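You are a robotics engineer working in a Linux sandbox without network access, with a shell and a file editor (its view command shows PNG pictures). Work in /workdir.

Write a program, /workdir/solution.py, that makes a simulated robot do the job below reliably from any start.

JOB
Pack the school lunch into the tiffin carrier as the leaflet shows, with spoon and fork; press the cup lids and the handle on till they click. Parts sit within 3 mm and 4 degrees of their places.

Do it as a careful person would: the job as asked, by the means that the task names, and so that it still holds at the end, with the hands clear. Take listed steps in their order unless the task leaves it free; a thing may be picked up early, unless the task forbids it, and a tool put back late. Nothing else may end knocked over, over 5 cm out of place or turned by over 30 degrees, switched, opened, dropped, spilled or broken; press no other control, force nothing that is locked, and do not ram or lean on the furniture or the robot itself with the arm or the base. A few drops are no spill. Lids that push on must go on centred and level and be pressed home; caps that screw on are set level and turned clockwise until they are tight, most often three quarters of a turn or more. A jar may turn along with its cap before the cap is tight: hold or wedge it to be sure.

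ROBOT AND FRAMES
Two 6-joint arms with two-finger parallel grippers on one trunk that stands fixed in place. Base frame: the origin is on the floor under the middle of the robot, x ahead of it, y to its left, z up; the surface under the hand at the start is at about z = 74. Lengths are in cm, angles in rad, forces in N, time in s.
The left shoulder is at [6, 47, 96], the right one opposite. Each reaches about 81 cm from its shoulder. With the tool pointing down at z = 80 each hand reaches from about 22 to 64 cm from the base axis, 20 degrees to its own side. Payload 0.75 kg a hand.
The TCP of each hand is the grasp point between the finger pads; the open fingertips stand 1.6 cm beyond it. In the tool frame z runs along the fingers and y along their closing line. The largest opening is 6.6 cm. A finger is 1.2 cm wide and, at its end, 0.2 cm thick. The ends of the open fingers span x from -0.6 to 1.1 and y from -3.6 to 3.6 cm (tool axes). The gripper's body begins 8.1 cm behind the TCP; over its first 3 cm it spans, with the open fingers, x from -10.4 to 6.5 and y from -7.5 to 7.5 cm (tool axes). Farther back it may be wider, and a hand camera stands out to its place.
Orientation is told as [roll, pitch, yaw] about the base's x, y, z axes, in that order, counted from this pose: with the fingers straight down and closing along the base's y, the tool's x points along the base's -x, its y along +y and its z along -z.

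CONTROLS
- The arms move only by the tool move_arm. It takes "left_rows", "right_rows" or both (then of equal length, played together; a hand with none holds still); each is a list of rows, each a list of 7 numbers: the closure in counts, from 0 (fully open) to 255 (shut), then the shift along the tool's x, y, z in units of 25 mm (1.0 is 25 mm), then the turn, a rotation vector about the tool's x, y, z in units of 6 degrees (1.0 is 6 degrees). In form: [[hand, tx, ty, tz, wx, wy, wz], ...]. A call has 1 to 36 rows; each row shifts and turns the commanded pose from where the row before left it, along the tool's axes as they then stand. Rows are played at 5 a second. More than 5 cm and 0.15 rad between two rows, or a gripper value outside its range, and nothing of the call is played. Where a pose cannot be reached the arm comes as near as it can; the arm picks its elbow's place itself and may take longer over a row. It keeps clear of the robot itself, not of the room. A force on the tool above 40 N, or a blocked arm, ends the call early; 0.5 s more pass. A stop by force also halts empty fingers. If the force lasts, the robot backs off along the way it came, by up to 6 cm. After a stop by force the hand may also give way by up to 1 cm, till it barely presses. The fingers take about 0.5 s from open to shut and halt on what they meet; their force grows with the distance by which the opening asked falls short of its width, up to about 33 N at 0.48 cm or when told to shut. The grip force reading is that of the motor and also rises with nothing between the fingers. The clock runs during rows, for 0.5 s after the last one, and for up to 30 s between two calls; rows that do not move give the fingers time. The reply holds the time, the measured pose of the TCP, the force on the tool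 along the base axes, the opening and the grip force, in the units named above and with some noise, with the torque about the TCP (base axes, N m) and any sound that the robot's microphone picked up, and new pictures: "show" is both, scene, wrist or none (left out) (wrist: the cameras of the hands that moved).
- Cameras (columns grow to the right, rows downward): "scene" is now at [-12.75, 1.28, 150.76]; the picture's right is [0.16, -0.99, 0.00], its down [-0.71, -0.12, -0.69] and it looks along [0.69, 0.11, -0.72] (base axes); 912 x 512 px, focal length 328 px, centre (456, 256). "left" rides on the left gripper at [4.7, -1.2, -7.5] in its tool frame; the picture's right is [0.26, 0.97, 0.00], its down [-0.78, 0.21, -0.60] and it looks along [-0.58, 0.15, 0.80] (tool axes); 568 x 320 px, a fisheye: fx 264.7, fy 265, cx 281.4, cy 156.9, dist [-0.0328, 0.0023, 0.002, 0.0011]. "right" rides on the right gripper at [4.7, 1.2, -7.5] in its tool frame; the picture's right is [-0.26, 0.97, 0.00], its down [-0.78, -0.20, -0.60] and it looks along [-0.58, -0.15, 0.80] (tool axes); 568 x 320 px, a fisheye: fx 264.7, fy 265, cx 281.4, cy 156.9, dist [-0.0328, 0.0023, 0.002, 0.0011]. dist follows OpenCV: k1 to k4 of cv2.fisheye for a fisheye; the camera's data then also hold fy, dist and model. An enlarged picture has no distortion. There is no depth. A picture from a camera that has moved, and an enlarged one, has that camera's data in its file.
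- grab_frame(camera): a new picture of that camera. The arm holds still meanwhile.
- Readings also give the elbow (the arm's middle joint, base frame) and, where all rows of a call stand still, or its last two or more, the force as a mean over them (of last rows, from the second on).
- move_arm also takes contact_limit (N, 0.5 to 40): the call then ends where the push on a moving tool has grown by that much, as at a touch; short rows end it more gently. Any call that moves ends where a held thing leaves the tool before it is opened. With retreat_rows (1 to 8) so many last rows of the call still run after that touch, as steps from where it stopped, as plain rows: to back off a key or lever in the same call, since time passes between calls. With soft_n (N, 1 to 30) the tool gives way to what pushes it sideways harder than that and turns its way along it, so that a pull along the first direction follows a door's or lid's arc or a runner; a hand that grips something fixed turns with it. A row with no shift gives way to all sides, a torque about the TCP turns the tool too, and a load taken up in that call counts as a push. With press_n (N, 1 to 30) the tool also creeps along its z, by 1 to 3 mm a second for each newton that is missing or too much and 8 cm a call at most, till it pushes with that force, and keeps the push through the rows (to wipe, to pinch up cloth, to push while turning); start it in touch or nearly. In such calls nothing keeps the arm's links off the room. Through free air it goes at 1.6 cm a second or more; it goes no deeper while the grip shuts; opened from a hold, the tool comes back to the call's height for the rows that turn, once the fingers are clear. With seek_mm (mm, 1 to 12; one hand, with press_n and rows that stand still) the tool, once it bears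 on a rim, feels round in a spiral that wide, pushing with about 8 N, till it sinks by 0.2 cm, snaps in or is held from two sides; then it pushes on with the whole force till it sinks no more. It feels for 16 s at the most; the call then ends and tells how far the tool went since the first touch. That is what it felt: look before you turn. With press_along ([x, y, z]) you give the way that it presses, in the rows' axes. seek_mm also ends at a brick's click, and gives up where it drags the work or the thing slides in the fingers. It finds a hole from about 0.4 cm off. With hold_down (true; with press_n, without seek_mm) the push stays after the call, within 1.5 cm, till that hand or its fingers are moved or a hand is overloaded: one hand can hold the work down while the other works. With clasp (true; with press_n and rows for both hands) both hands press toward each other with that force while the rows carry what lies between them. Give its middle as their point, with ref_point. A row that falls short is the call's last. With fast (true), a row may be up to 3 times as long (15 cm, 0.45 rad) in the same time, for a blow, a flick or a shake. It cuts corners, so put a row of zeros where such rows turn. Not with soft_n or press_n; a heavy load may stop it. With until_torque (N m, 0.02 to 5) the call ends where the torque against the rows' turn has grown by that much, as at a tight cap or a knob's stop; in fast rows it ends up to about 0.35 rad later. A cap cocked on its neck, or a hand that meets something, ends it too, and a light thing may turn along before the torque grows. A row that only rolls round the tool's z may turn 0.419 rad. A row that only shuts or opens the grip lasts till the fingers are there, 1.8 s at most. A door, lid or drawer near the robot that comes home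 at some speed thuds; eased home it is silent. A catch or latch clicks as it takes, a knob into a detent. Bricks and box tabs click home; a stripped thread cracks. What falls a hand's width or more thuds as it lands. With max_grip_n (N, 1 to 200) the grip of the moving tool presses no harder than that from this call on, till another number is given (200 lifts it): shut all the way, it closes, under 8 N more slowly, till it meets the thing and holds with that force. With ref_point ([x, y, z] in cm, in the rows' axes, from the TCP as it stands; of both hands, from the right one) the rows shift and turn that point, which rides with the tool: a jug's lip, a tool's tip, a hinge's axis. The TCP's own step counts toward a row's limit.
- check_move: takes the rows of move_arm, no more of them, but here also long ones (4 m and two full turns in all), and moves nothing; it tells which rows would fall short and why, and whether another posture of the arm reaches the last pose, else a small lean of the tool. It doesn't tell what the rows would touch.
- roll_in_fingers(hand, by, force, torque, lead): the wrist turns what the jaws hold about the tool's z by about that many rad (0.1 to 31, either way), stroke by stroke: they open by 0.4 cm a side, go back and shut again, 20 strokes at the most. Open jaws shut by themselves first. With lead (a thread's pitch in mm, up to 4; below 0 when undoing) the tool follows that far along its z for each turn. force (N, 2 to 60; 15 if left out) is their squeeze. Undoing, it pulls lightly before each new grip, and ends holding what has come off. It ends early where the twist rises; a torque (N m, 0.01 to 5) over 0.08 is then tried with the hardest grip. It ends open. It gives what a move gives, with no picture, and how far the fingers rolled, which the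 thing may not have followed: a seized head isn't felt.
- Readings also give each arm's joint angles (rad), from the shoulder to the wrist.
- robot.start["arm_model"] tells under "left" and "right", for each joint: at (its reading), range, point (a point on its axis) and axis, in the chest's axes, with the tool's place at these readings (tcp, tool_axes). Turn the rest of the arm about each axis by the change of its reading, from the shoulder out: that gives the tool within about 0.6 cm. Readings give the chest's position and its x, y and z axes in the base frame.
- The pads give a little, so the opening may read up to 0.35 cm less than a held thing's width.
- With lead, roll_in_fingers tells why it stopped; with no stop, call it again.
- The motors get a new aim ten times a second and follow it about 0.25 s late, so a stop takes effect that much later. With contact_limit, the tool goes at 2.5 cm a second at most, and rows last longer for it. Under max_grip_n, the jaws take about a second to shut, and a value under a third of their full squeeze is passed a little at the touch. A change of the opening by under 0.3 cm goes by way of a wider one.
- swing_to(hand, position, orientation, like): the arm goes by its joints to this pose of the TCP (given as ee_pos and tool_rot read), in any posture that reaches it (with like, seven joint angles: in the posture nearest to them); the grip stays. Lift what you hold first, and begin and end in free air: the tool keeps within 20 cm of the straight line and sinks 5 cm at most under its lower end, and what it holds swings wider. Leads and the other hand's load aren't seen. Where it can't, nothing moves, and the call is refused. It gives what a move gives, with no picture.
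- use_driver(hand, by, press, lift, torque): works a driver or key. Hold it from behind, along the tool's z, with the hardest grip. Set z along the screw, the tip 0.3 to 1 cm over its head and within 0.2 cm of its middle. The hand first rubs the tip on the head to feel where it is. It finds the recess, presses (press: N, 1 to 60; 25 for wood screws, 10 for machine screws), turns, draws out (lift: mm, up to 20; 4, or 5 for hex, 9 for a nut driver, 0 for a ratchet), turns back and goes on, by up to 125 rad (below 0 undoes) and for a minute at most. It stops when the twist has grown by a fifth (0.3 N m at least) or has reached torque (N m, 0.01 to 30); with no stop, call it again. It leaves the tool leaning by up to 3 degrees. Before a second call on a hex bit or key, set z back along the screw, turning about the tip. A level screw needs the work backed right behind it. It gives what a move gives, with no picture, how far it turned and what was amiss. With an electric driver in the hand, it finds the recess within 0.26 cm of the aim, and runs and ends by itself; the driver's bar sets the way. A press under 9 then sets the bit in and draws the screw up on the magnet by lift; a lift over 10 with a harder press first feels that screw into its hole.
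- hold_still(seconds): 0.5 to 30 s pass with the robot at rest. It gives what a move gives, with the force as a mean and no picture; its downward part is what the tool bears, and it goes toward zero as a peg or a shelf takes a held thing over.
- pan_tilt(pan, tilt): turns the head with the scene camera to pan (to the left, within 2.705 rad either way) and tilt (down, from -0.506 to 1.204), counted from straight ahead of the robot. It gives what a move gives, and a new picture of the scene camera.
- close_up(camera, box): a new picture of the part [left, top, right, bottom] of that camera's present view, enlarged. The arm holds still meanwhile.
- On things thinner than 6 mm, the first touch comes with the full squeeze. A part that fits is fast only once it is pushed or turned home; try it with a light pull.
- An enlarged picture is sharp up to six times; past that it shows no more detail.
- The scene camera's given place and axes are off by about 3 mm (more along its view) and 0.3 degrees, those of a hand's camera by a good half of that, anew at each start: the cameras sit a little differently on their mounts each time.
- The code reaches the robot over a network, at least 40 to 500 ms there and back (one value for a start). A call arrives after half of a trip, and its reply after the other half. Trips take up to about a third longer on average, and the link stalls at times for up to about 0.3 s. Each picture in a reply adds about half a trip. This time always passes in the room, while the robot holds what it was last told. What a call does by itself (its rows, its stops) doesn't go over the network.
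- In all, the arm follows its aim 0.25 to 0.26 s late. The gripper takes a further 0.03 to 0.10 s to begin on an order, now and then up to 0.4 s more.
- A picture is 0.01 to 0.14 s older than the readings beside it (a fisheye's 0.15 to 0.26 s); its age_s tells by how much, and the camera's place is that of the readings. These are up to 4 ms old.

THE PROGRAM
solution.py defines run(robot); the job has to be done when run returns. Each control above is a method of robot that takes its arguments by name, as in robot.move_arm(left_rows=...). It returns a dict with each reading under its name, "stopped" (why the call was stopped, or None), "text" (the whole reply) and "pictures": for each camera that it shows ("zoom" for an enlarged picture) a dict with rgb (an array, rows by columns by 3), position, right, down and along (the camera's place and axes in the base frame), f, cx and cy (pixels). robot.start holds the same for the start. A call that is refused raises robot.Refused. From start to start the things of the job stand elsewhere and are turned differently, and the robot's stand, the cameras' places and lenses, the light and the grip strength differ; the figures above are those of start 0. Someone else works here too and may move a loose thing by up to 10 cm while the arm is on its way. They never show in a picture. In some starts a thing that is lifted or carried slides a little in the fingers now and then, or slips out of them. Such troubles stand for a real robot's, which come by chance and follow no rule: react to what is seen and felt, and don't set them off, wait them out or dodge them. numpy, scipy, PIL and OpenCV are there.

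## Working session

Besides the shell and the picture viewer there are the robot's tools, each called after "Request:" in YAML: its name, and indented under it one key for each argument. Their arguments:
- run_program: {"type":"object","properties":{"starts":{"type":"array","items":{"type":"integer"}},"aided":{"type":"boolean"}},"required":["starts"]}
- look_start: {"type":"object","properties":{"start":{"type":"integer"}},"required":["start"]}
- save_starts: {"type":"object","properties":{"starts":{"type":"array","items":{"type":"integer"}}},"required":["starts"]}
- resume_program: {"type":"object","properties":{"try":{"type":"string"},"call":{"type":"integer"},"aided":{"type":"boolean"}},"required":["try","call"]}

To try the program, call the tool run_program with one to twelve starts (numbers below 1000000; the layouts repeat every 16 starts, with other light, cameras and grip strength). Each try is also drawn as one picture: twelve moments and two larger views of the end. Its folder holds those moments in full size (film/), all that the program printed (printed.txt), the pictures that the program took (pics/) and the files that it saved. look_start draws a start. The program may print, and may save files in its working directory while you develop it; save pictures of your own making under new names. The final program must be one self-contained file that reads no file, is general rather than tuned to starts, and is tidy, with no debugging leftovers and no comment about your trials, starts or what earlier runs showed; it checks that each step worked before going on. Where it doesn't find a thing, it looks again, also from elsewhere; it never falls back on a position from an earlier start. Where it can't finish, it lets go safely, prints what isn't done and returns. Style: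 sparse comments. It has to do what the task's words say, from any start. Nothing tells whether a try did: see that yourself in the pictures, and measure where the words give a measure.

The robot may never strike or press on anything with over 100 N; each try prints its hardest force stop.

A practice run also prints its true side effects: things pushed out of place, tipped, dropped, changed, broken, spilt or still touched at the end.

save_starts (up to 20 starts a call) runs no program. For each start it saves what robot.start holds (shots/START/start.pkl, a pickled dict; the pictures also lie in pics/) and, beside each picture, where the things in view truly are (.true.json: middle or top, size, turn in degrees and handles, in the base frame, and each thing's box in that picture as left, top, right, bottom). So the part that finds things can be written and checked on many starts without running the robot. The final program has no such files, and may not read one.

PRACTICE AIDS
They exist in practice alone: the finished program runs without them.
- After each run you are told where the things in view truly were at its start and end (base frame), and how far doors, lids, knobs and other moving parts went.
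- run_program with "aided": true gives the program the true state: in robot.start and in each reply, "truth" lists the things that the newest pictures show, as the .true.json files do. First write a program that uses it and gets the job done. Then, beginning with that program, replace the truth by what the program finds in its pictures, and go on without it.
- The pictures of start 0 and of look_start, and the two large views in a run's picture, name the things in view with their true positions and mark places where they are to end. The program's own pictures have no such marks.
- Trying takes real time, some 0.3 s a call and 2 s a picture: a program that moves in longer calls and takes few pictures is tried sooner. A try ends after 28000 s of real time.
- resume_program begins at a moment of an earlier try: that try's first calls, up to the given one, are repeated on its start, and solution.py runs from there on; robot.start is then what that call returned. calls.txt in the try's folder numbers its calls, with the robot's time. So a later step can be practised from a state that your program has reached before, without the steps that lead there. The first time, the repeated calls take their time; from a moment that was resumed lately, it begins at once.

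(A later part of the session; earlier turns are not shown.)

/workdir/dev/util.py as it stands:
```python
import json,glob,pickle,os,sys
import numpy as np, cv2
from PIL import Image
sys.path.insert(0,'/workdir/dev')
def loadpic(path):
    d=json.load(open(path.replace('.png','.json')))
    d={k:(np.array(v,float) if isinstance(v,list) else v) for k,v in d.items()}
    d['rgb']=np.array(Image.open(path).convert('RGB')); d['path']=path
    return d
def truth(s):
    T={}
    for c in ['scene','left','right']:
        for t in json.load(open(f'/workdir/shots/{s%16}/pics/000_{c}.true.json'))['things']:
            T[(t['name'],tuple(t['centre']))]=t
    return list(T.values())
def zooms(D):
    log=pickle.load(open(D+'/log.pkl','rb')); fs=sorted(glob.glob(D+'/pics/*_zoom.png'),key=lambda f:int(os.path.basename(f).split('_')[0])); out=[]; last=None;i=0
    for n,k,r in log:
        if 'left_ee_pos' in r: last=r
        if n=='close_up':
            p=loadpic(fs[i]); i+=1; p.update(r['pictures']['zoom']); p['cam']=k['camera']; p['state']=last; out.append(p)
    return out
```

```bash
cd /workdir; cat src/a_geom.py src/b_shapes.py src/c_arm.py
```

```text
"""Packs the tiffin carrier as its leaflet shows. Lengths are in cm, angles in rad; poses are 4 x 4 matrices."""
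import copy
import functools
import itertools
import re
from typing import NamedTuple

import cv2
import numpy as np
from numpy.linalg import inv
from scipy.ndimage import binary_erosion
from scipy.optimize import least_squares
from scipy.spatial import ConvexHull, cKDTree
from scipy.spatial.transform import Rotation

TABLE = 74.0
DOWN = np.diag([-1.0, 1.0, -1.0, 1.0])
UP = np.array([0.0, 0.0, 1.0])


class Trouble(Exception):
    """A step that did not work and may be tried again."""


class Slipped(Trouble):
    """A load that has left the fingers."""


class GiveUp(Exception):
    """A step that cannot be done."""


def shift(x=0.0, y=0.0, z=0.0):
    T = np.eye(4)
    T[:3, 3] = x, y, z
    return T


def turn(axis, angle):
    T = np.eye(4)
    i, j = (axis + 1) % 3, (axis + 2) % 3
    T[i, i] = T[j, j] = np.cos(angle)
    T[j, i] = np.sin(angle)
    T[i, j] = -T[j, i]
    return T


def twist(x):
    """The pose for a shift and a rotation vector."""
    T = shift(*x[:3])
    T[:3, :3] = cv2.Rodrigues(np.array(x[3:6], float))[0]
    return T


def untwist(T):
    return np.r_[T[:3, 3], Rotation.from_matrix(T[:3, :3]).as_rotvec()]


def apply(T, points):
    return np.asarray(points, float) @ T[:3, :3].T + T[:3, 3]


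def flat(x, y, z=TABLE, yaw=0.0):
    return shift(x, y, z) @ turn(2, yaw)


def yaw_of(T):
    return np.arctan2(T[1, 0], T[0, 0])


def lean_of(T):
    return np.arccos(np.clip(T[2, 2], -1, 1))


def level(T):
    return flat(*T[:3, 3], yaw_of(T))


def wrap(angle, period=2 * np.pi):
    return (angle + period / 2) % period - period / 2


def unit(v):
    return v / (np.linalg.norm(v, axis=-1, keepdims=True) + 1e-12)


def apart(A, B):
    return np.linalg.norm(A[:2, 3] - B[:2, 3])


def first(items):
    return items[0]


def between(A, B, step=1.0, angle=0.08):
    """Poses on the straight way from A (left out) to B."""
    x = untwist(inv(A) @ B)
    n = int(max(np.linalg.norm(x[:3]) / step, np.linalg.norm(x[3:]) / angle)) + 1
    return [A @ twist(x * i / n) for i in range(1, n)] + [B]


# ---------------------------------------------------------------- shapes

TIP = 1.6
FULL_GAP = 6.6
POST = 6.25
POCKET = 7.6
CAP_SEAT = 2.2
DIVIDER = 3.0
TRAY = 10.8, 7.0
# How a thing's inside differs from its outside in Lab colour; zeros stand for any difference.
ANY, DARK = (0, 0, 0), (-1, 0, 0)
TEAL, BROWN, YELLOW = (0, -1.2, -0.6), (-0.2, 1.4, 0.2), (0, 0, 1)


def box(x0, x1, y0, y1, z0, z1):
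    return np.array(list(itertools.product((x0, x1), (y0, y1), (z0, z1))), float)


def ring(r, z, n=16, wide=None):
    a = (np.arange(n) + 0.5) * 2 * np.pi / n
    return np.column_stack([r * np.cos(a), (wide or r) * np.sin(a), np.full(n, float(z))])


def segment(a, b, step):
    n = max(2, int(np.linalg.norm(np.subtract(b, a)) / step))
    return np.linspace(a, b, 2 * n + 1)[1::2]


class Solid:
    """Convex pieces, each given by its corners."""

    def __init__(self, pieces):
        faces = [np.unique(ConvexHull(piece).equations.round(4), axis=0) for piece in pieces]
        most = max(map(len, faces))
        self.planes = np.array([np.resize(f, (most, 4)) for f in faces], np.float32)
        self.corners = np.vstack(pieces)

    def heights(self, points):
        return self.planes[..., :3] @ np.asarray(points, np.float32).T + self.planes[..., 3:]

    def distance(self, points):
        return self.heights(points).max(1).min(0)

    def hides(self, points, eye, grown):
        a, b = self.heights([eye]) - grown, self.heights(points) - grown
        cross = a / np.where(np.abs(a - b) < 1e-6, 1e-6, a - b)
        enter = np.where(a > 0, np.where(b < 0, cross, 2), 0).max(1)
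        leave = np.where((a <= 0) & (b > 0), cross, 1).min(1)
        return (enter < leave).any(0)


class Shape:
    """A part: convex pieces, dots on its surface, and the edges and round skins that show in pictures."""

    def __init__(self, radius, height, turns, weight=0.3, floor=0.0):
        self.radius, self.height, self.turns, self.weight, self.floor = radius, height, turns, weight, floor
        self.pieces = []
        self.dots = np.zeros((0, 3))
        self.edges = np.zeros((0, 12))
        self.skins = np.zeros((0, 9))

    def fill(self, corners, dots):
        self.pieces.append(corners)
        self.dots = np.vstack([self.dots, dots])

    def edge(self, points, along, out, tone):
        self.edges = np.vstack([self.edges, np.hstack(np.broadcast_arrays(points, unit(along), out, tone))])

    def skin(self, points, normals, tone):
        self.skins = np.vstack([self.skins, np.hstack(np.broadcast_arrays(points, unit(normals), tone))])

    def circle(self, r, z, tone=ANY, wide=None):
        points = ring(r, z, int(24 + 10 * r), wide)
        self.edge(points, np.roll(points, -1, 0) - np.roll(points, 1, 0), points * [1, 1, 0], tone)

    def line(self, *corners, step=0.4):
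        for a, b in zip(corners, corners[1:]):
            self.edge(segment(a, b, step), np.subtract(b, a), UP, ANY)

    def oblong(self, x0, x1, y0, y1, z, step=0.25):
        self.line((x0, y0, z), (x1, y0, z), (x1, y1, z), (x0, y1, z), (x0, y0, z), step=step)

    def block(self, *bounds, marked=(), step=0.5):
        corners = box(*bounds)
        pairs = [(a, b) for a, b in itertools.combinations(corners, 2) if (a != b).sum() == 1]
        self.fill(corners, np.vstack([corners] + [segment(a, b, 0.6) for a, b in pairs]))
        for a, b in pairs:
            if np.argmax(a != b) in marked:
                self.line(a, b, step=step)

    def drum(self, r, z0, z1, tone=None, at=np.eye(4)):
        levels = np.linspace(z0, z1, int((z1 - z0) / 1.2) + 2)
        dots = [ring(r, z, int(8 + r * (18 if z == z1 else 7))) for z in levels] + [ring(r / 2, z1, 12)]
        self.fill(apply(at, np.vstack([ring(r, z0), ring(r, z1)])), apply(at, np.vstack(dots)))
        if tone:
            points = np.vstack([ring(r, z, 90) for z in segment(z0 + 0.15, z1 - 0.15, 0.35)])
            self.skin(apply(at, points), points * [1, 1, 0] @ at[:3, :3].T, tone)

    def ball(self, size, z, tone):
        def sphere(n):
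            height, angle = np.linspace(-1, 1, 2 * n + 1)[1::2], np.arange(n) * 2.39996
            across = np.sqrt(1 - height ** 2)
            return np.column_stack([across * np.cos(angle), across * np.sin(angle), height])
        self.fill(sphere(20) * size + UP * z, sphere(90) * size + UP * z)
        self.skin(sphere(1500) * size + UP * z, sphere(1500) / size, tone)

    def wall(self, r, z0, z1):
        self.drum(r, z0, z1)
        self.pieces.pop()
        self.dots = self.dots[:-12]
        rim = ring(r, 0)
        for pair in zip(rim, np.roll(rim, 1, 0)):
            self.pieces.append(np.array([p * k + UP * z for p in pair for k in (0.972, 1) for z in (z0, z1)]))

    def take_in(self, other, pose):
        """Adds the pieces and edges of another part, which stands at this pose."""
        self.pieces = self.pieces + [apply(pose, piece) for piece in other.pieces]
        edges = other.edges
        self.edge(apply(pose, edges[:, :3]), edges[:, 3:6] @ pose[:3, :3].T, edges[:, 6:9] @ pose[:3, :3].T, edges[:, 9:])
        self.finish()

    def askew(self, yaw):
        """How far this yaw is from the nearest at which the part looks as it does unturned."""
        return wrap(yaw, 2 * np.pi / self.turns) if self.turns else 0.0

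    def finish(self):
        self.solid = Solid(self.pieces)
        self.corners = self.solid.corners[ConvexHull(self.solid.corners).vertices]
        self.hull = Solid([self.corners])
        return self


def tin_shape(turns, floor):
    tin = Shape(5.85, 5.6, turns, 1.3 * floor, floor)
    tin.wall(5.85, 0.6, 5.6)
    tin.drum(5.6, 0, floor)
    tin.circle(5.85, 5.6)
    tin.circle(5.7, 5.6)
    tin.circle(5.85, 0.6)
    return tin


def cup_shape():
    cup = Shape(2.2, 3.1, 0)
    cup.wall(2.2, 0, 3.1)
    cup.drum(2.1, 0, 2.6)
    cup.circle(2.2, 3.1)
    cup.circle(2.08, 3.1)
    return cup


def cap_shape(z):
    cap = Shape(2.5, z + 1.3, 0)
    cap.drum(2.5, z, z + 1.3, TEAL)
    cap.circle(2.5, z, TEAL)
    cap.circle(2.48, z + 1.25, TEAL)
    return cap


def cutlery_shape():
    piece = Shape(1.4, 13.0, 2)
    piece.block(-0.125, 0.125, -0.55, 0.55, 0, 8.8, marked=(2,), step=0.3)
    return piece


def make_shapes():
    frame = Shape(8.2, 19.7, 2, 1.0)
    frame.wall(5.85, 0, 0.9)
    frame.circle(5.85, 0.9)
    frame.circle(5.55, 0.9)
    for side in (-1, 1):
        u, p = side * POST, side * POCKET
        frame.block(u - 0.15, u + 0.15, -0.9, 0.9, 0, 18.2, marked=(2,), step=0.8)
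        frame.block(u - 0.15, u + 0.15, -0.475, 0.475, 18.2, 19.7, marked=(2,), step=0.25)
        frame.block(p - 0.55, p + 0.55, -0.95, 0.95, 8.3, 13.5, marked=(2,), step=0.6)
        frame.oblong(p - 0.55, p + 0.55, -0.95, 0.95, 13.5)
        frame.oblong(p - 0.25, p + 0.25, -0.69, 0.69, 13.5)

    divided = tin_shape(4, 0.8)
    divided.block(-5.6, 5.6, -0.06, 0.06, 0.8, DIVIDER)
    divided.block(-0.06, 0.06, -5.6, 5.6, 0.8, DIVIDER)
    for side in (-0.06, 0.06):
        divided.line((-5.5, side, DIVIDER), (5.5, side, DIVIDER))
        divided.line((side, -5.5, DIVIDER), (side, 5.5, DIVIDER))
    crest = segment((-5.6, 0, DIVIDER), (5.6, 0, DIVIDER), 0.12)
    divided.dots = np.vstack([divided.dots, crest, crest[:, [1, 0, 2]]])

    lid = Shape(5.85, 2.8, 0, 0.8)
    lid.drum(5.85, 0, 0.8)
    lid.drum(3.0, 0.8, 1.3)
    lid.drum(1.3, 1.3, 2.8)
    lid.circle(5.85, 0.7)
    lid.circle(1.28, 2.8)

    egg = Shape(2.55, 1.9, 2)
    egg.fill(np.vstack([ring(2.55, 1.9, 12, 2.05), ring(1.3, 0.2, 12, 1.05)]),
             np.vstack([ring(2.55, 1.9, 50, 2.05), ring(2.1, 0.9, 20, 1.7), ring(1.2, 1.9, 8)]))
    egg.circle(2.55, 1.9, wide=2.05)
    egg.circle(1.27, 1.92, YELLOW)

    fritter = Shape(1.75, 2.9, 0)
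    fritter.ball(np.array([1.7, 1.7, 1.44]), 1.45, BROWN)

    closed = cap_shape(CAP_SEAT)
    closed.drum(2.2, 0, CAP_SEAT)

    handle = Shape(7.0, 4.8, 2)
    handle.block(-6.9, 6.9, -1.3, 1.3, 0, 0.4)
    handle.oblong(-6.9, 6.9, -1.3, 1.3, 0.4, step=0.35)
    handle.drum(0.8, -3.3, 3.3, DARK, shift(z=4.0) @ turn(1, np.pi / 2))
    for side in (-1, 1):
        handle.oblong(side * POST - 0.275, side * POST + 0.275, -0.64, 0.64, 0.4, step=0.15)
        handle.block(side * 4.4 - 0.25, side * 4.4 + 0.25, -0.25, 0.25, 0.4, 4.1)

    spoon = cutlery_shape()
    spoon.ball(np.array([0.25, 1.4, 2.1]), 10.9, ANY)
    spoon.skins = spoon.skins[np.abs(spoon.skins[:, 3]) < 0.95]

    fork = cutlery_shape()
    fork.block(-0.125, 0.125, -1.1, 1.1, 9.6, 13.0, marked=(2,), step=0.3)

    stand = Shape(6.0, 3.6, 2)
    stand.block(-2.5, 2.5, -5.5, 5.5, 0, 3.6, marked=(0, 1))

    tray = Shape(12.0, 0.9, 2)
    for side in (-1, 1):
        tray.block(-9.8, 9.8, side * 6.7 - 0.25, side * 6.7 + 0.25, 0, 0.8)
        tray.block(side * 10.5 - 0.25, side * 10.5 + 0.25, -6.0, 6.0, 0, 0.8)
        tray.line((-8.5, side * 6.97, 0.7), (8.5, side * 6.97, 0.7))
        tray.line((side * 10.8, -4.8, 0.7), (side * 10.8, 4.8, 0.7))

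    shapes = {"frame": frame, "noodle tin": tin_shape(0, 2.8), "plain tin": tin_shape(0, 0.8), "divided tin": divided,
              "lid": lid, "egg": egg, "fritter": fritter, "stew cup": cup_shape(), "sauce cup": cup_shape(),
              "cup lid": cap_shape(0), "closed cup": closed, "handle": handle, "spoon": spoon, "fork": fork, "stand": stand, "tray": tray}
    return {kind: shape.finish() for kind, shape in shapes.items()}


SHAPES = make_shapes()


@functools.lru_cache(None)
def hand_solid(sign, gap, pieces=None):
    """The two fingers, then the gripper's body, cameras and wrist, in the tool frame."""
    finger = np.vstack([box(-0.35, 0.9, 0, 0.2, TIP, TIP), box(-2.5, 2.55, 0.35, 2.7, -3.7, -3.7),
                        box(-3.0, 3.0, 0.45, 2.8, -5.1, -5.1), box(-2.2, 2.2, 0.45, 2.8, -7.4, -7.4)]) + [0, gap / 2, 0]
    depth_camera = np.vstack([box(-11.2, -7.0, -2.4, 2.4, -9.4, -9.4), box(-11.3, -5.8, -2.4, 2.4, -11.5, -11.5),
                              box(-10.5, -5.8, -2.4, 2.4, -13.4, -13.4)])
    rail = np.vstack([box(-2.2, 2.2, -7.5, 7.5, -10.2, -7.4), box(-3.7, 3.2, -2.5, 2.5, -10.2, -7.9)])
    return Solid([finger, finger * [1, -1, 1], rail,
                  box(3.0, 6.5, sign * 1.2 - 1, sign * 1.2 + 1, -9.3, -7.0), depth_camera,
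                  box(-7.0, 2.0, -2.3, 2.3, -13.6, -10.0), box(-3.0, 3.0, -2.8, 2.8, -22.0, -13.6)][:pieces])


UPPER_ARM = Solid([box(-9.5, 4.5, -5, 5, -31, 4.5)])
FOREARM = Solid([box(-4, 4, -4, 4, -31, 3), box(-4, 4, -6, 6, -33, -19)])
LIMB_DOTS = np.vstack([ring(4.5, z, 8) for z in range(-30, 3, 3)])


class Thing:
    def __init__(self, kind, pose):
        self.kind, self.pose = kind, pose
        self.shape = SHAPES[kind]
        self.packed = self.lost = self.clicked = False
        self.score = 1.0

    def dots(self):
        return apply(self.pose, self.shape.dots)

    def middle(self):
        return self.pose[:3, 3] + self.pose[:3, 2] * self.shape.height / 2

    def lies(self):
        return lean_of(self.pose) > 1


# ---------------------------------------------------------------- arms

DEAD_BAND = np.array([4.0, 12.5, 6.5, 1.5, 1.5, 5.0]) * 1e-3
GIVE = np.array([6.0, 2.05, 2.3, 10.0, 9.3, 10.0]) * 1e-5
STICK = np.array([1.3, 2.0, 3.0, 1.0, 1.0, 1.5]) * 1e-3


class Link:
    """The robot, with its newest readings, and whether something has clicked."""

    def __init__(self, robot):
        self.robot = robot
        self.now = robot.start
        self.clicked = False

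    def call(self, name, **arguments):
        try:
            reply = getattr(self.robot, name)(**arguments)
        except self.robot.Refused as why:
            raise Trouble(f"{name} was refused: {why}")
        if "left_ee_pos" in reply:
            self.now = reply
        self.clicked |= bool(re.search("click|snap", str(reply.get("heard"))))
        return reply


class Arm:
    # The likely size of an arm's errors: joint zeros, base shift and tilt, camera shift and turn.
    spread = np.r_[0.04, 0.02, 0.02, 0.07, 0.07, 0.07, 1.2, 1.2, 0.6, 0.004, 0.004, 1e-5, [0.17] * 3, [0.003] * 3]
    likely = 0

    def __init__(self, link, side):
        self.link, self.side = link, side
        self.sign = 1 if side == "right" else -1
        model = link.now["arm_model"][side]
        points = np.array(model["point"])
        self.shoulder = points[1] + link.now["chest position"]
        self.upper = np.linalg.norm(points[3] - points[1])
        self.fore = np.linalg.norm(points[5] - points[3])
        self.hand = np.linalg.norm(model["tcp"] - points[5])
        reach = points[3] - points[1]
        self.crook = np.arccos(reach[2] / self.upper) - model["at"][1]
        self.limits = np.delete(model["range"], 2, 0)
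        self.mount = inv(self.read_pose()) @ camera_pose(link.now["pictures"][side])
        self.errors = np.zeros(len(self.spread))
        self.nudge = np.eye(4)
        self.gain = None
        self.aim = self.read_pose()
        self.aim_known = False
        self.slack = np.zeros(6)
        self.bias = np.array([0, -0.0025, 0.001, 0, 0, 0])
        self.band = DEAD_BAND.copy()
        self.goal = self.read_joints()
        self.closure = 0
        self.load = None
        self.grip = None
        self.hold = None
        self.way_out = []
        self.push = 0.0
        self.push_point = (0, 0, TIP)

    def reading(self, name):
        return self.link.now[f"{self.side}_{name}"]

    @property
    def gap(self):
        return self.reading("finger_gap")

    def read_pose(self):
        T = shift(*self.reading("ee_pos"))
        T[:3, :3] = Rotation.from_euler("xyz", self.reading("tool_rot")).as_matrix()
        return T @ DOWN

    def read_joints(self):
        q = np.delete(self.reading("joint angles"), 2)
        fine = self.solve(self.read_pose())
        return fine if fine is not None and np.abs(fine - q).max() < 0.02 else q

    def chain(self, q):
        """Elbow, wrist and tool frames for these joint angles."""
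        s = self.sign
        elbow = shift(*self.shoulder) @ turn(2, s * q[0]) @ turn(1, q[1] + self.crook) @ shift(z=self.upper)
        wrist = elbow @ turn(1, q[2] - self.crook) @ shift(z=self.fore) @ turn(2, s * q[3])
        return elbow, wrist, wrist @ turn(1, q[4]) @ turn(2, s * q[5]) @ shift(z=self.hand)

    def solve(self, T):
        w = T[:3, 3] - T[:3, 2] * self.hand - self.shoulder
        cos = (w @ w - self.upper ** 2 - self.fore ** 2) / (2 * self.upper * self.fore)
        if abs(cos) >= 1:
            return None
        bend, waist = np.arccos(cos), np.arctan2(w[1], w[0])
        rise = np.arctan2(np.hypot(w[0], w[1]), w[2]) - np.arctan2(self.fore * np.sin(bend), self.upper + self.fore * cos)
        M = (turn(2, waist) @ turn(1, rise + bend)).T @ T
        return np.array([self.sign * waist, rise - self.crook, bend + self.crook, self.sign * np.arctan2(M[1, 2], M[0, 2]),
                         np.arccos(np.clip(M[2, 2], -1, 1)), self.sign * np.arctan2(M[2, 1], -M[2, 0])])

    def base(self, errors):
        return self.nudge @ shift(*self.shoulder) @ twist(errors[6:12]) @ shift(*-self.shoulder)

    def pose(self, q=None, errors=None):
        """Where the tool truly is."""
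        q = self.read_joints() if q is None else q
        errors = self.errors if errors is None else errors
        return self.base(errors) @ self.chain(q + errors[:6])[2]

    def eye(self, errors=None):
        return self.mount @ twist((self.errors if errors is None else errors)[12:])

    def camera(self, q, errors):
        return self.pose(q, errors) @ self.eye(errors)

    def solid(self, gap=None, pieces=None):
        return hand_solid(self.sign, round(self.gap if gap is None else gap, 1), pieces)

    def body(self):
        """The solids that make up the arm, and their poses."""
        q = self.read_joints()
        elbow, wrist, _ = (self.base(self.errors) @ T for T in self.chain(q + self.errors[:6]))
        return [(UPPER_ARM, elbow), (FOREARM, wrist), (self.solid(), self.pose(q))]

    def joints(self, T, bend=0.3):
        """Joint readings that put the tool truly at T; None if that is out of easy reach."""
        q = self.solve(inv(self.base(self.errors)) @ T)
        return q - self.errors[:6] if q is not None and self.easy(q - self.errors[:6], bend) else None

    def easy(self, q, bend=0.3):
        """Whether the elbow has at least this bend, and the other joints keep from their limits to match."""
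        inside = (np.abs(q - self.limits.mean(1)) < np.ptp(self.limits, axis=1) / 2 - bend / 4).all()
        return inside and q[2] - self.crook > bend and 0.7 * bend < q[4] < 2.2 - bend / 2 and abs(q[3]) < 2.2 - bend

    def carrying(self, pose):
        """The tool's pose that has the load at this pose; at the end of the arm's reach the load leans a little."""
        pivot, axis = shift(*pose[:3, 3]), unit(np.cross(pose[:3, 3] - self.shoulder, UP))
        for lean in np.arange(0, 0.12, 0.01):
            T = pivot @ twist(np.r_[0, 0, 0, lean * axis]) @ inv(pivot) @ pose @ inv(self.grip)
            if self.joints(T) is not None:
                return T
        raise Trouble(f"the {self.load.kind} can't be brought to where it should go")

    def levers(self, q, point=(0, 0, 0)):
        """How each joint moves and turns a point of the tool (6 x 6), and the arm's frames."""
        elbow, wrist, tool = frames = self.chain(q)
        pitch = wrist[:3, 1]
        axes = np.array([UP * self.sign, elbow[:3, 1], elbow[:3, 1], wrist[:3, 2] * self.sign, pitch, tool[:3, 2] * self.sign])
        arms = apply(tool, point) - [self.shoulder, self.shoulder, elbow[:3, 3], *[wrist[:3, 3]] * 3]
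        return np.vstack([np.cross(axes, arms).T, axes.T]), frames

    def sag(self, q):
        """How far the joints give way under the arm's weight, its load and the push that it is to give."""
        moves, (elbow, wrist, _) = self.levers(q, (-0.7, 0, -10))
        upper, fore = np.hypot(*(elbow[:2, 3] - self.shoulder[:2])), np.hypot(*(wrist[:2, 3] - elbow[:2, 3]))
        torque = -9.8 * moves[2] + [0, 12.7 * upper * np.sign(q[1] + self.crook) + 4.8 * fore, 4.8 * fore, 0, 0, 0]
        if self.load:
            torque -= self.load.shape.weight * self.levers(q, self.grip[:3, 3])[0][2]
        if self.push:
            torque += self.push * self.levers(q, self.push_point)[0][2]
        return GIVE * torque

    def send(self, poses, rest=1, **options):
        aims = [self.aim]
        for T in poses:
            aims += between(aims[-1], T, 4.8, 0.145)
        aims += aims[-1:] * rest
        for i in range(0, len(aims) - 1, 36):
            part = aims[i:i + 37]
            steps = [untwist(inv(A) @ B) / np.repeat([2.5, np.radians(6)], 3) for A, B in zip(part, part[1:])]
            reply = self.link.call("move_arm", **{f"{self.side}_rows": [[self.closure, *map(float, x)] for x in steps]}, **options)
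            self.aim = part[-1]
            why = reply["stopped"] or "out of reach" in reply["text"] and "out of reach"
            if why:
                self.forget_aim()
                raise (Slipped if re.search("slip|left the|leaves", why) else Trouble)(f"the {self.side} arm was stopped: {why}")

    def forget_aim(self):
        self.goal = self.read_joints()
        self.slack[:] = 0
        self.aim = self.chain(self.goal - self.sag(self.goal))[2]
        self.aim_known = False

    def command(self, q):
        """The pose to ask for so that the joints come to rest at q, in spite of sag and friction."""
        self.slack = np.clip(self.slack + (q - self.goal) / 0.001, -1, 1)
        self.goal = q
        return self.chain(q - self.sag(q) + self.bias + self.slack * self.band)[2]

    def learn(self, driven):
        """Updates sag and friction from where the joints that were driven through free air came to rest."""
        short = np.clip(self.goal - self.read_joints(), -0.008, 0.008) * driven * (np.abs(self.slack) > 0.9)
        self.bias += short * [0.1, 0.4, 0.3, 0.03, 0.05, 0.03]
        self.band = np.clip(self.band + short * self.slack * [0.15, 0.15, 0.15, 0.03, 0.03, 0.05], DEAD_BAND / 2, DEAD_BAND * 2)

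    def follow(self, path, speed=3.0, free=True):
        """Plays a path of joint angles, at about `speed` cm a row, with an easy start and end."""
        self.goal = self.read_joints()
        path = np.array([self.goal, *path])
        tools = [self.chain(q)[2] for q in path]
        steps = np.array([untwist(inv(A) @ B) for A, B in zip(tools, tools[1:])])
        cost = np.max([np.linalg.norm(steps[:, :3], axis=1) / speed,
                       np.linalg.norm(steps[:, 3:], axis=1) / np.minimum(0.11, 0.05 * speed),
                       np.abs(np.diff(path, axis=0)).max(1) / 0.15], axis=0)
        along = np.r_[0, np.cumsum(cost + 1e-6)]
        n = int(along[-1] + (1.5 if along[-1] > 1 else 0)) + 1
        pace = np.minimum(np.minimum(np.arange(n), np.arange(n)[::-1]) * 0.45 + 0.4, 1)
        marks = np.cumsum(pace) / pace.sum() * along[-1]
        knots = np.column_stack([np.interp(marks, along, column) for column in path.T])
        self.send([self.command(q) for q in knots], rest=2)
        if free:
            if np.linalg.norm(self.miss(self.pose(path[-1]))[:3]) > 1.4:
                self.goal, self.aim_known = self.read_joints(), False
                raise Trouble(f"the {self.side} arm is held up by something")
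            self.learn(np.abs(path[-1] - path[0]) > 0.004)

    def move(self, T, speed=1.5, free=True):
        path = [self.joints(P, 0.08) for P in between(self.pose(), T)]
        if any(q is None for q in path) or np.abs(np.diff([self.read_joints(), *path], axis=0)).max() > 0.6:
            raise Trouble("a straight move is out of reach")
        self.follow(path, speed, free)

    def miss(self, T, point=(0, 0, 0)):
        now = self.pose()
        return np.r_[apply(T, point) - apply(now, point), untwist(T @ inv(now))[3:]]

    def settle(self, T, point=(0, 0, 0), close=0.09, height=0.15, lean=0.02, yaw=0.02, tries=6):
        """Corrects by the readings till the tool's `point` is where T has it; joints that stick are moved only at need."""
        room = np.array([close, close, height, lean, lean, yaw])
        for attempt in range(tries + 1):
            miss = self.miss(T, point) / room
            if max(np.hypot(*miss[:2]), *np.abs(miss[2:])) < 1:
                return True
            if attempt == tries:
                return False
            q = self.read_joints()
            moves = self.levers(q + self.errors[:6], point)[0] / room[:, None]
            choices = []
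            for used in itertools.product((False, True), repeat=6):
                part = moves * used
                step = np.linalg.solve(part.T @ part + np.eye(6), part.T @ miss)
                cost = np.sum((miss - part @ step) ** 2) + np.sum((part * STICK) ** 2)
                choices.append((cost + (0 if any(used) else 1e9), used, step))
            _, used, step = min(choices, key=lambda choice: choice[0])
            self.slack, self.goal = np.where(used, np.sign(step), self.slack / 2), q + step
            self.send([self.command(self.goal)])
            self.learn(used)

    def anchor(self):
        """In free air: gives the arm a known aim again."""
        if not self.aim_known:
            self.swing(self.goal)

    def swing(self, q):
        self.goal = q
        self.slack[:] = 0
        self.aim = self.chain(q - self.sag(q))[2]
        rpy = Rotation.from_matrix((self.aim @ DOWN)[:3, :3]).as_euler("xyz")
        self.link.call("swing_to", hand=self.side, position=self.aim[:3, 3].tolist(), orientation=rpy.tolist(),
                       like=np.insert(q, 2, 0).tolist())
        self.aim_known = True

    def open(self, gap=FULL_GAP):
        self.closure = int(np.clip(round(255 * (1 - gap / FULL_GAP)), 0, 255))
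        self.send([], rest=2)

    def shut(self, force):
        self.closure = 255
        self.send([], rest=4, max_grip_n=force)


def camera_pose(picture):
    u, _, v = np.linalg.svd(np.column_stack([picture[k] for k in ("right", "down", "along")]))
    T = shift(*picture["position"])
    T[:3, :3] = u @ v
    return T
```

```bash
cd /workdir; cat dev/lib.py; ls runs/027_start40 | grep -E "^f0(64|65|71|73|74|76|77)" | tr '\n' ' '; sed -n 765,1075p runs/027_start40/log.txt | grep -E "PRINT|TRUTH|lower|error|PUT|TAKE" | cut -c1-220
```

```text
import glob,sys,os,pickle,time,json
sys.path.insert(0,'/workdir/dev')
for _f in sorted(glob.glob('/workdir/src/*.py')): exec(compile(open(_f).read(),_f,'exec'))
from util import loadpic,truth,zooms
from PIL import Image
np.set_printoptions(linewidth=200,suppress=True,precision=2)
def show(view,things,others=(),k=1,crop=None):
    im=np.clip(cv2.cvtColor(view.hsv,cv2.COLOR_HSV2RGB)*255,0,255).astype(np.uint8); im=cv2.resize(im,None,fx=k,fy=k,interpolation=cv2.INTER_CUBIC)
    allp=[]
    for t in things:
        m=view.outline(t,[*things,*others])
        if len(m)==0: continue
        P,u,n=view.normals(t.pose,m); o,s=view.peaks(u,n,m[:,9:],3); ok=((s>.2)&(abs(o)<np.maximum(1.1,.06*view.f/view.depth(P))[:,None])).any(1); allp.append(u)
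        for p,g in zip((u+.5)*k-.5,ok): im[int(p[1]+.5):int(p[1]+.5)+1+(k>1.9),int(p[0]+.5):int(p[0]+.5)+1+(k>1.9)]=(0,255,0) if g else (255,0,255)
    if crop and allp:
        u=np.vstack(allp)*k; a=np.maximum(u.min(0)-crop,0).astype(int); b=(u.max(0)+crop).astype(int); im=im[a[1]:b[1],a[0]:b[0]]
    return im
def sheet(ims,path='/workdir/pics/a.png',W=1600):
    rows=[[]]
    for im in ims:
        if sum(i.shape[1]+4 for i in rows[-1])+im.shape[1]>W and rows[-1]: rows.append([])
        rows[-1].append(im)
    R=[np.hstack([np.pad(i,((0,max(j.shape[0] for j in r)-i.shape[0]),(0,4),(0,0))) for i in r]) for r in rows]
    w=max(i.shape[1] for i in R); Image.fromarray(np.vstack([np.pad(i,((0,4),(0,w-i.shape[1]),(0,0))) for i in R])).save(path)
KIND={'tiffin carrier frame':'frame','tiffin carrier lid':'lid','boiled egg half':'egg','sweet rice fritter':'fritter','tiffin spoon':'spoon','tiffin fork':'fork','carrier handle':'handle'}
def true_things(s):
    out=[]
    for t in truth(s):
        k=KIND.get(t['name'],t['name'])
        if k not in SHAPES: continue
        c=t['centre']; z=t['foot_top_z'][0] if t['tilt']<4 else c[2]-SHAPES[k].height/2
        out.append(Thing(k,flat(c[0],c[1],z,np.radians(t['yaw']))))
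    return out
def Head(): return Camera([0.35, 0.35, 0.6, 0.006, 0.006, 0.006])
class FakeRobot:
    class Refused(Exception): pass
    def __init__(s,start): s.start=start
def restore(path):
    class U(pickle.Unpickler):
        def persistent_load(s,p):
            if p[0]=='solid': o=Solid.__new__(Solid); o.planes,o.corners=p[1:]; return o
            return SHAPES[p[1]] if p[0]=='shape' else globals()[p[1]](*p[2]) if p[0]=='tuple' else globals()[p[1]]
    return U(open(path,'rb')).load()
def rundir(run): return glob.glob('/workdir/runs/%s'%run+'*'*('_' not in run))[0]
def ck(run,n): return restore(rundir(run)+'/ck_%s.pkl'%n)[0]
@functools.lru_cache(None)
def picfiles(run):
    log=pickle.load(open(rundir(run)+'/log.pkl','rb')); cs=[e[0] for e in log if e[1] in('close_up','grab_frame','pan_tilt')]
    fs=sorted(glob.glob(rundir(run)+'/pics/*.png'),key=lambda f:int(os.path.basename(f).split('_')[0])); return dict(zip(cs[::-1],fs[::-1]))
def picture(run,call):
    f=picfiles(run)[call]; p=loadpic(f); return straightened(p) if 'dist' in p else p
def fitcase(run,n):
    """views, groups and things just before the fit at call n"""
    d=restore(rundir(run)+'/f%04d.pkl'%n); d['views']=[View(picture(run,v['call']),v['owner'],v['state'],v['blockers']) for v in d['views']]; return d
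def fmt(T): x=untwist(T); return '[%.2f %.2f %.2f | %.1f %.1f %.1f]'%(*x[:3],*np.degrees(x[3:]))
def draw_solid(im,view,solid,pose,k=1):
    for planes in solid.planes:
        P=solid.corners[np.abs((planes[:,:3]@solid.corners.T+planes[:,3:]).max(0))<2e-3]
        cv2.polylines(im,[cv2.convexHull(np.int32((view.project(apply(pose,P))+.5)*k))],True,(0,255,255),1)
    return im
def plan_view(world,k=6,extra=()):
    im=np.full((70*k,135*k,3),255,np.uint8); px=lambda p:(int((90-p[1])*k),int((90-p[0])*k))
    for x in range(20,91,10): cv2.line(im,px((x,90)),px((x,-45)),(220,220,220)); cv2.putText(im,str(x),px((x,90)),0,.4,(0,0,0))
    for y in range(-40,91,10): cv2.line(im,px((90,y)),px((20,y)),(220,220,220)); cv2.putText(im,str(y),px((21,y)),0,.4,(0,0,0))
    c=world.clutter
    for p in c[np.argsort(c[:,2])]: h=min(1,(p[2]-74)/30); cv2.circle(im,px(p),k//2,(int(255*h),int(200*(1-h)),int(255*(1-h))),-1)
    for t in world.things:
        for p in t.dots(): cv2.circle(im,px(p),0,(0,0,0),-1)
    return im
def played(run,job,call,side='left'):
    """commanded tool poses (true frame) of a call, rebuilt backwards from its final reading"""
    log=pickle.load(open(rundir(run)+'/log.pkl','rb')); e=[e for e in log if e[0]==call][0]; arm=job.arms[side=='right']
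    job.link.now=e[3]; T=arm.read_pose(); out=[]
    for row in e[2][side+'_rows'][::-1]:
        out.append(arm.solve(T)); T=T@inv(twist(np.array(row[1:])*np.repeat([2.5,np.radians(6)],3)))
    return [arm.solve(T)]+out[::-1]
def logof(run): return pickle.load(open(rundir(run)+'/log.pkl','rb'))
def begin_views(run):
    n=min(int(f.split('_')[-1][:-4]) for f in glob.glob(rundir(run)+'/ck_*')); J=ck(run,n); W=J.world; V=[]; now=J.link.now
    for c,name,k,r in logof(run):
        if c>n: break
        if 'left_ee_pos' in r: J.link.now=r
        if name=='pan_tilt': pass
        elif name=='close_up' and not V: V.append(W.scene_view(picture(run,c)))
        elif name=='grab_frame':
            a=J.arms[k['camera']=='right']; V.append(View(picture(run,c),a,a.read_joints(),[(a.solid(pieces=3),inv(a.eye()))]))
    J.link.now=now
    return J,V
f0641.jpg f0641.pkl f0648.jpg f0648.pkl f0653.jpg f0653.pkl f0656.jpg f0656.pkl f0710.jpg f0710.pkl f0714.jpg f0714.pkl f0718.jpg f0718.pkl f0730.jpg f0730.pkl f0744.jpg f0744.pkl f0748.jpg f0748.pkl f0760.jpg f0760.pkl f0765.jpg f0765.pkl f0777.jpg f0777.pkl  802 1394.0 PUT handle [50.28 22.03 92.2 ] way 0.00 () 0
 810 1401.6   error handle [-0.17  0.03  0.51] aside 0.14 h 0.51 lean 0.8 yaw -0.2
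 811 1404.3   lower True (0, 0)
 822 1415.0   error handle [ 0.07  0.37 -0.13] aside 0.56 h -0.14 lean 5.3 yaw 1.2
 822 1415.0 PRINT Trying again: the handle is not on its seat.
 822 1415.0 TRUTH frame [50.7, 22.1, 83.8] yaw 6.0 tilt 0.0 mine [50.37 21.88] 4.5 | handle [-1.39  0.15] z[17.3 24.9] yaw -178 tilt 12 | lid [-0.1   0.01] z[15.4 18.2] yaw 128 tilt 0 | divided tin [-0.01 -0.1 ] z[10.4 1
 822 1415.0 TAKE left handle [50.41 22.25 92.06] lean 0 w 1.6/2.2
 838 1431.3 PUT handle [50.27 22.03 92.2 ] way -0.00 () 0
 850 1443.7   error handle [ 0.02 -0.    0.68] aside 0.05 h 0.68 lean 0.7 yaw -0.6
 851 1446.2   lower True (0, 0)
 862 1457.3   error handle [ 0.1   0.26 -0.15] aside 0.48 h -0.16 lean 5.5 yaw -0.9
 862 1457.3 PRINT Trying again: the handle is not on its seat.
 862 1457.3 TRUTH frame [50.7, 22.1, 83.8] yaw 6.0 tilt 0.0 mine [50.35 22.06] 6.0 | handle [-1.28  0.24] z[17.3 24.9] yaw -179 tilt 12 | lid [-0.1   0.01] z[15.4 18.2] yaw 128 tilt 0 | divided tin [-0.01 -0.1 ] z[10.4 1
 862 1457.3 TAKE left handle [50.42 22.33 92.05] lean 0 w 1.6/2.2
 874 1469.9 PUT handle [50.26 22.04 92.2 ] way 0.00 () 0
 881 1476.9   error handle [-0.15  0.02  0.71] aside 0.14 h 0.71 lean 0.4 yaw -0.0
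 882 1479.5   lower True (0, 0)
 893 1490.4   error handle [ 0.22  0.17 -0.18] aside 0.54 h -0.19 lean 6.4 yaw -0.2
 893 1490.4 PRINT Trying again: the handle is not on its seat.
 893 1490.4 TRUTH frame [50.7, 22.1, 83.8] yaw 6.0 tilt 0.0 mine [50.35 22.06] 6.0 | handle [-0.98  0.2 ] z[17.3 24.9] yaw -178 tilt 12 | lid [-0.1   0.01] z[15.4 18.2] yaw 128 tilt 0 | divided tin [-0.1   0.01] z[10.4 1
 893 1490.4 TAKE left handle [50.55 22.25 92.02] lean 0 w 1.6/2.2
 905 1503.1 PUT handle [50.24 22.03 92.2 ] way 0.00 () 0
 914 1512.6   error handle [-0.03  0.05  0.73] aside 0.05 h 0.73 lean 0.5 yaw -0.2
 915 1515.3   lower True (0, 0)
 926 1526.2   error handle [ 0.19  0.17 -0.12] aside 0.46 h -0.13 lean 4.9 yaw -1.0
 926 1526.2 PRINT Trying again: the handle is not on its seat.
 926 1526.2 TRUTH frame [50.7, 22.1, 83.8] yaw 6.0 tilt 0.0 mine [50.34 22.07] 6.0 | handle [-1.28  0.24] z[17.3 24.9] yaw -178 tilt 12 | lid [-0.2   0.02] z[15.4 18.2] yaw 128 tilt 0 | divided tin [-0.1   0.01] z[10.4 1
 926 1526.2 TAKE left handle [50.5  22.26 92.07] lean 0 w 1.6/2.2
 937 1537.8 PUT handle [50.23 22.03 92.2 ] way 0.00 () 0
 946 1547.1   error handle [-0.1  -0.05  0.81] aside 0.09 h 0.81 lean 0.4 yaw -0.4
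 947 1549.8   lower True (0, 0)
 958 1560.8   error handle [ 0.03  0.22 -0.19] aside 0.39 h -0.21 lean 6.3 yaw -0.4
 977 1583.4   error handle [0.08 0.19 0.05] aside 0.39 h 0.03 lean 6.3 yaw 0.6
 977 1583.4 PRINT Trying again: the handle has not clicked.
 977 1583.4 TRUTH frame [50.7, 22.1, 83.8] yaw 6.0 tilt 0.0 mine [50.33 22.05] 5.9 | handle [-0.81 -0.02] z[17.2 24.8] yaw -179 tilt 12 | lid [-0.2   0.02] z[15.4 18.2] yaw 128 tilt 0 | divided tin [-0.1   0.01] z[10.4 1
 977 1583.4 TAKE left handle [50.4  22.25 92.24] lean 0 w 1.6/2.2
 989 1595.5 PUT handle [50.22 22.02 92.2 ] way -0.00 () 0
 999 1605.6   error handle [-0.06  0.07  0.44] aside 0.06 h 0.44 lean 1.3 yaw -0.6
1000 1608.1   lower True (0, 0)
1011 1618.8   error handle [ 0.12  0.13 -0.04] aside 0.30 h -0.04 lean 3.4 yaw -0.3
1025 1636.2   error handle [ 0.08  0.17 -0.04] aside 0.35 h -0.05 lean 5.5 yaw 1.1
1025 1636.2 PRINT Trying again: the handle has not clicked.
1025 1636.2 TRUTH frame [50.7, 22.1, 83.8] yaw 6.0 tilt 0.0 mine [50.32 22.05] 6.0 | handle [-1.    0.01] z[17.3 24.8] yaw -178 tilt 12 | lid [-0.2   0.02] z[15.4 18.2] yaw 128 tilt 0 | divided tin [-0.1   0.01] z[10.4 1
1025 1636.2 TAKE left handle [50.38 22.22 92.16] lean 0 w 1.6/2.2
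1036 1647.2 PUT handle [50.22 22.02 92.2 ] way -0.00 () 0
1048 1659.3   error handle [-0.15 -0.01  0.63] aside 0.14 h 0.63 lean 0.3 yaw 0.1
1049 1662.1   lower True (0, 0)
1060 1672.8   error handle [0.23 0.14 0.03] aside 0.36 h 0.02 lean 2.5 yaw -0.3
1078 1694.7   error handle [ 0.32  0.21 -0.3 ] aside 0.60 h -0.31 lean 5.3 yaw 0.4
1078 1694.7 PRINT Trying again: the handle has not clicked.
1078 1694.7 TRUTH frame [50.7, 22.1, 83.8] yaw 6.0 tilt 0.0 mine [50.32 22.05] 6.0 | handle [-1.1   0.02] z[17.3 24.8] yaw -179 tilt 12 | lid [-0.2   0.02] z[15.4 18.2] yaw 128 tilt 0 | divided tin [-0.1   0.01] z[10.4 1
1078 1694.7 TAKE left handle [50.61 22.29 91.89] lean 0 w 1.6/2.2
1090 1706.8 PUT handle [50.2  22.01 92.2 ] way -0.00 () 0
1097 1713.5   error handle [-0.22  0.1   0.46] aside 0.20 h 0.46 lean 1.1 yaw 0.1
1098 1716.0   lower True (0, 0)
1109 1726.7 PRINT Trying again: the handle is not on its seat.
1109 1726.7 TRUTH frame [50.7, 22.1, 83.8] yaw 6.0 tilt 0.0 mine [50.32 21.86] 4.4 | lid [-0.2   0.02] z[15.4 18.2] yaw 128 tilt 0 | divided tin [-0.21 -0.08] z[10.4 16. ] yaw 89 tilt 0 | fritter [-2.34 -2.17] z[11.2 14.
1109 1726.7 PRINT Stopping: the handle does not get to its place
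1110 1731.4 PRINT left: ['handle', 'spoon', 'fork']
1111 1731.4 TRUTH frame [50.7, 22.1, 83.8] yaw 6.0 tilt 0.0 mine [50.32 21.86] 4.4 | lid [-0.2   0.02] z[15.4 18.2] yaw 128 tilt 0 | divided tin [-0.21 -0.08] z[10.4 16. ] yaw 89 tilt 0 | fritter [-2.34 -2.17] z[11.2 14.
```

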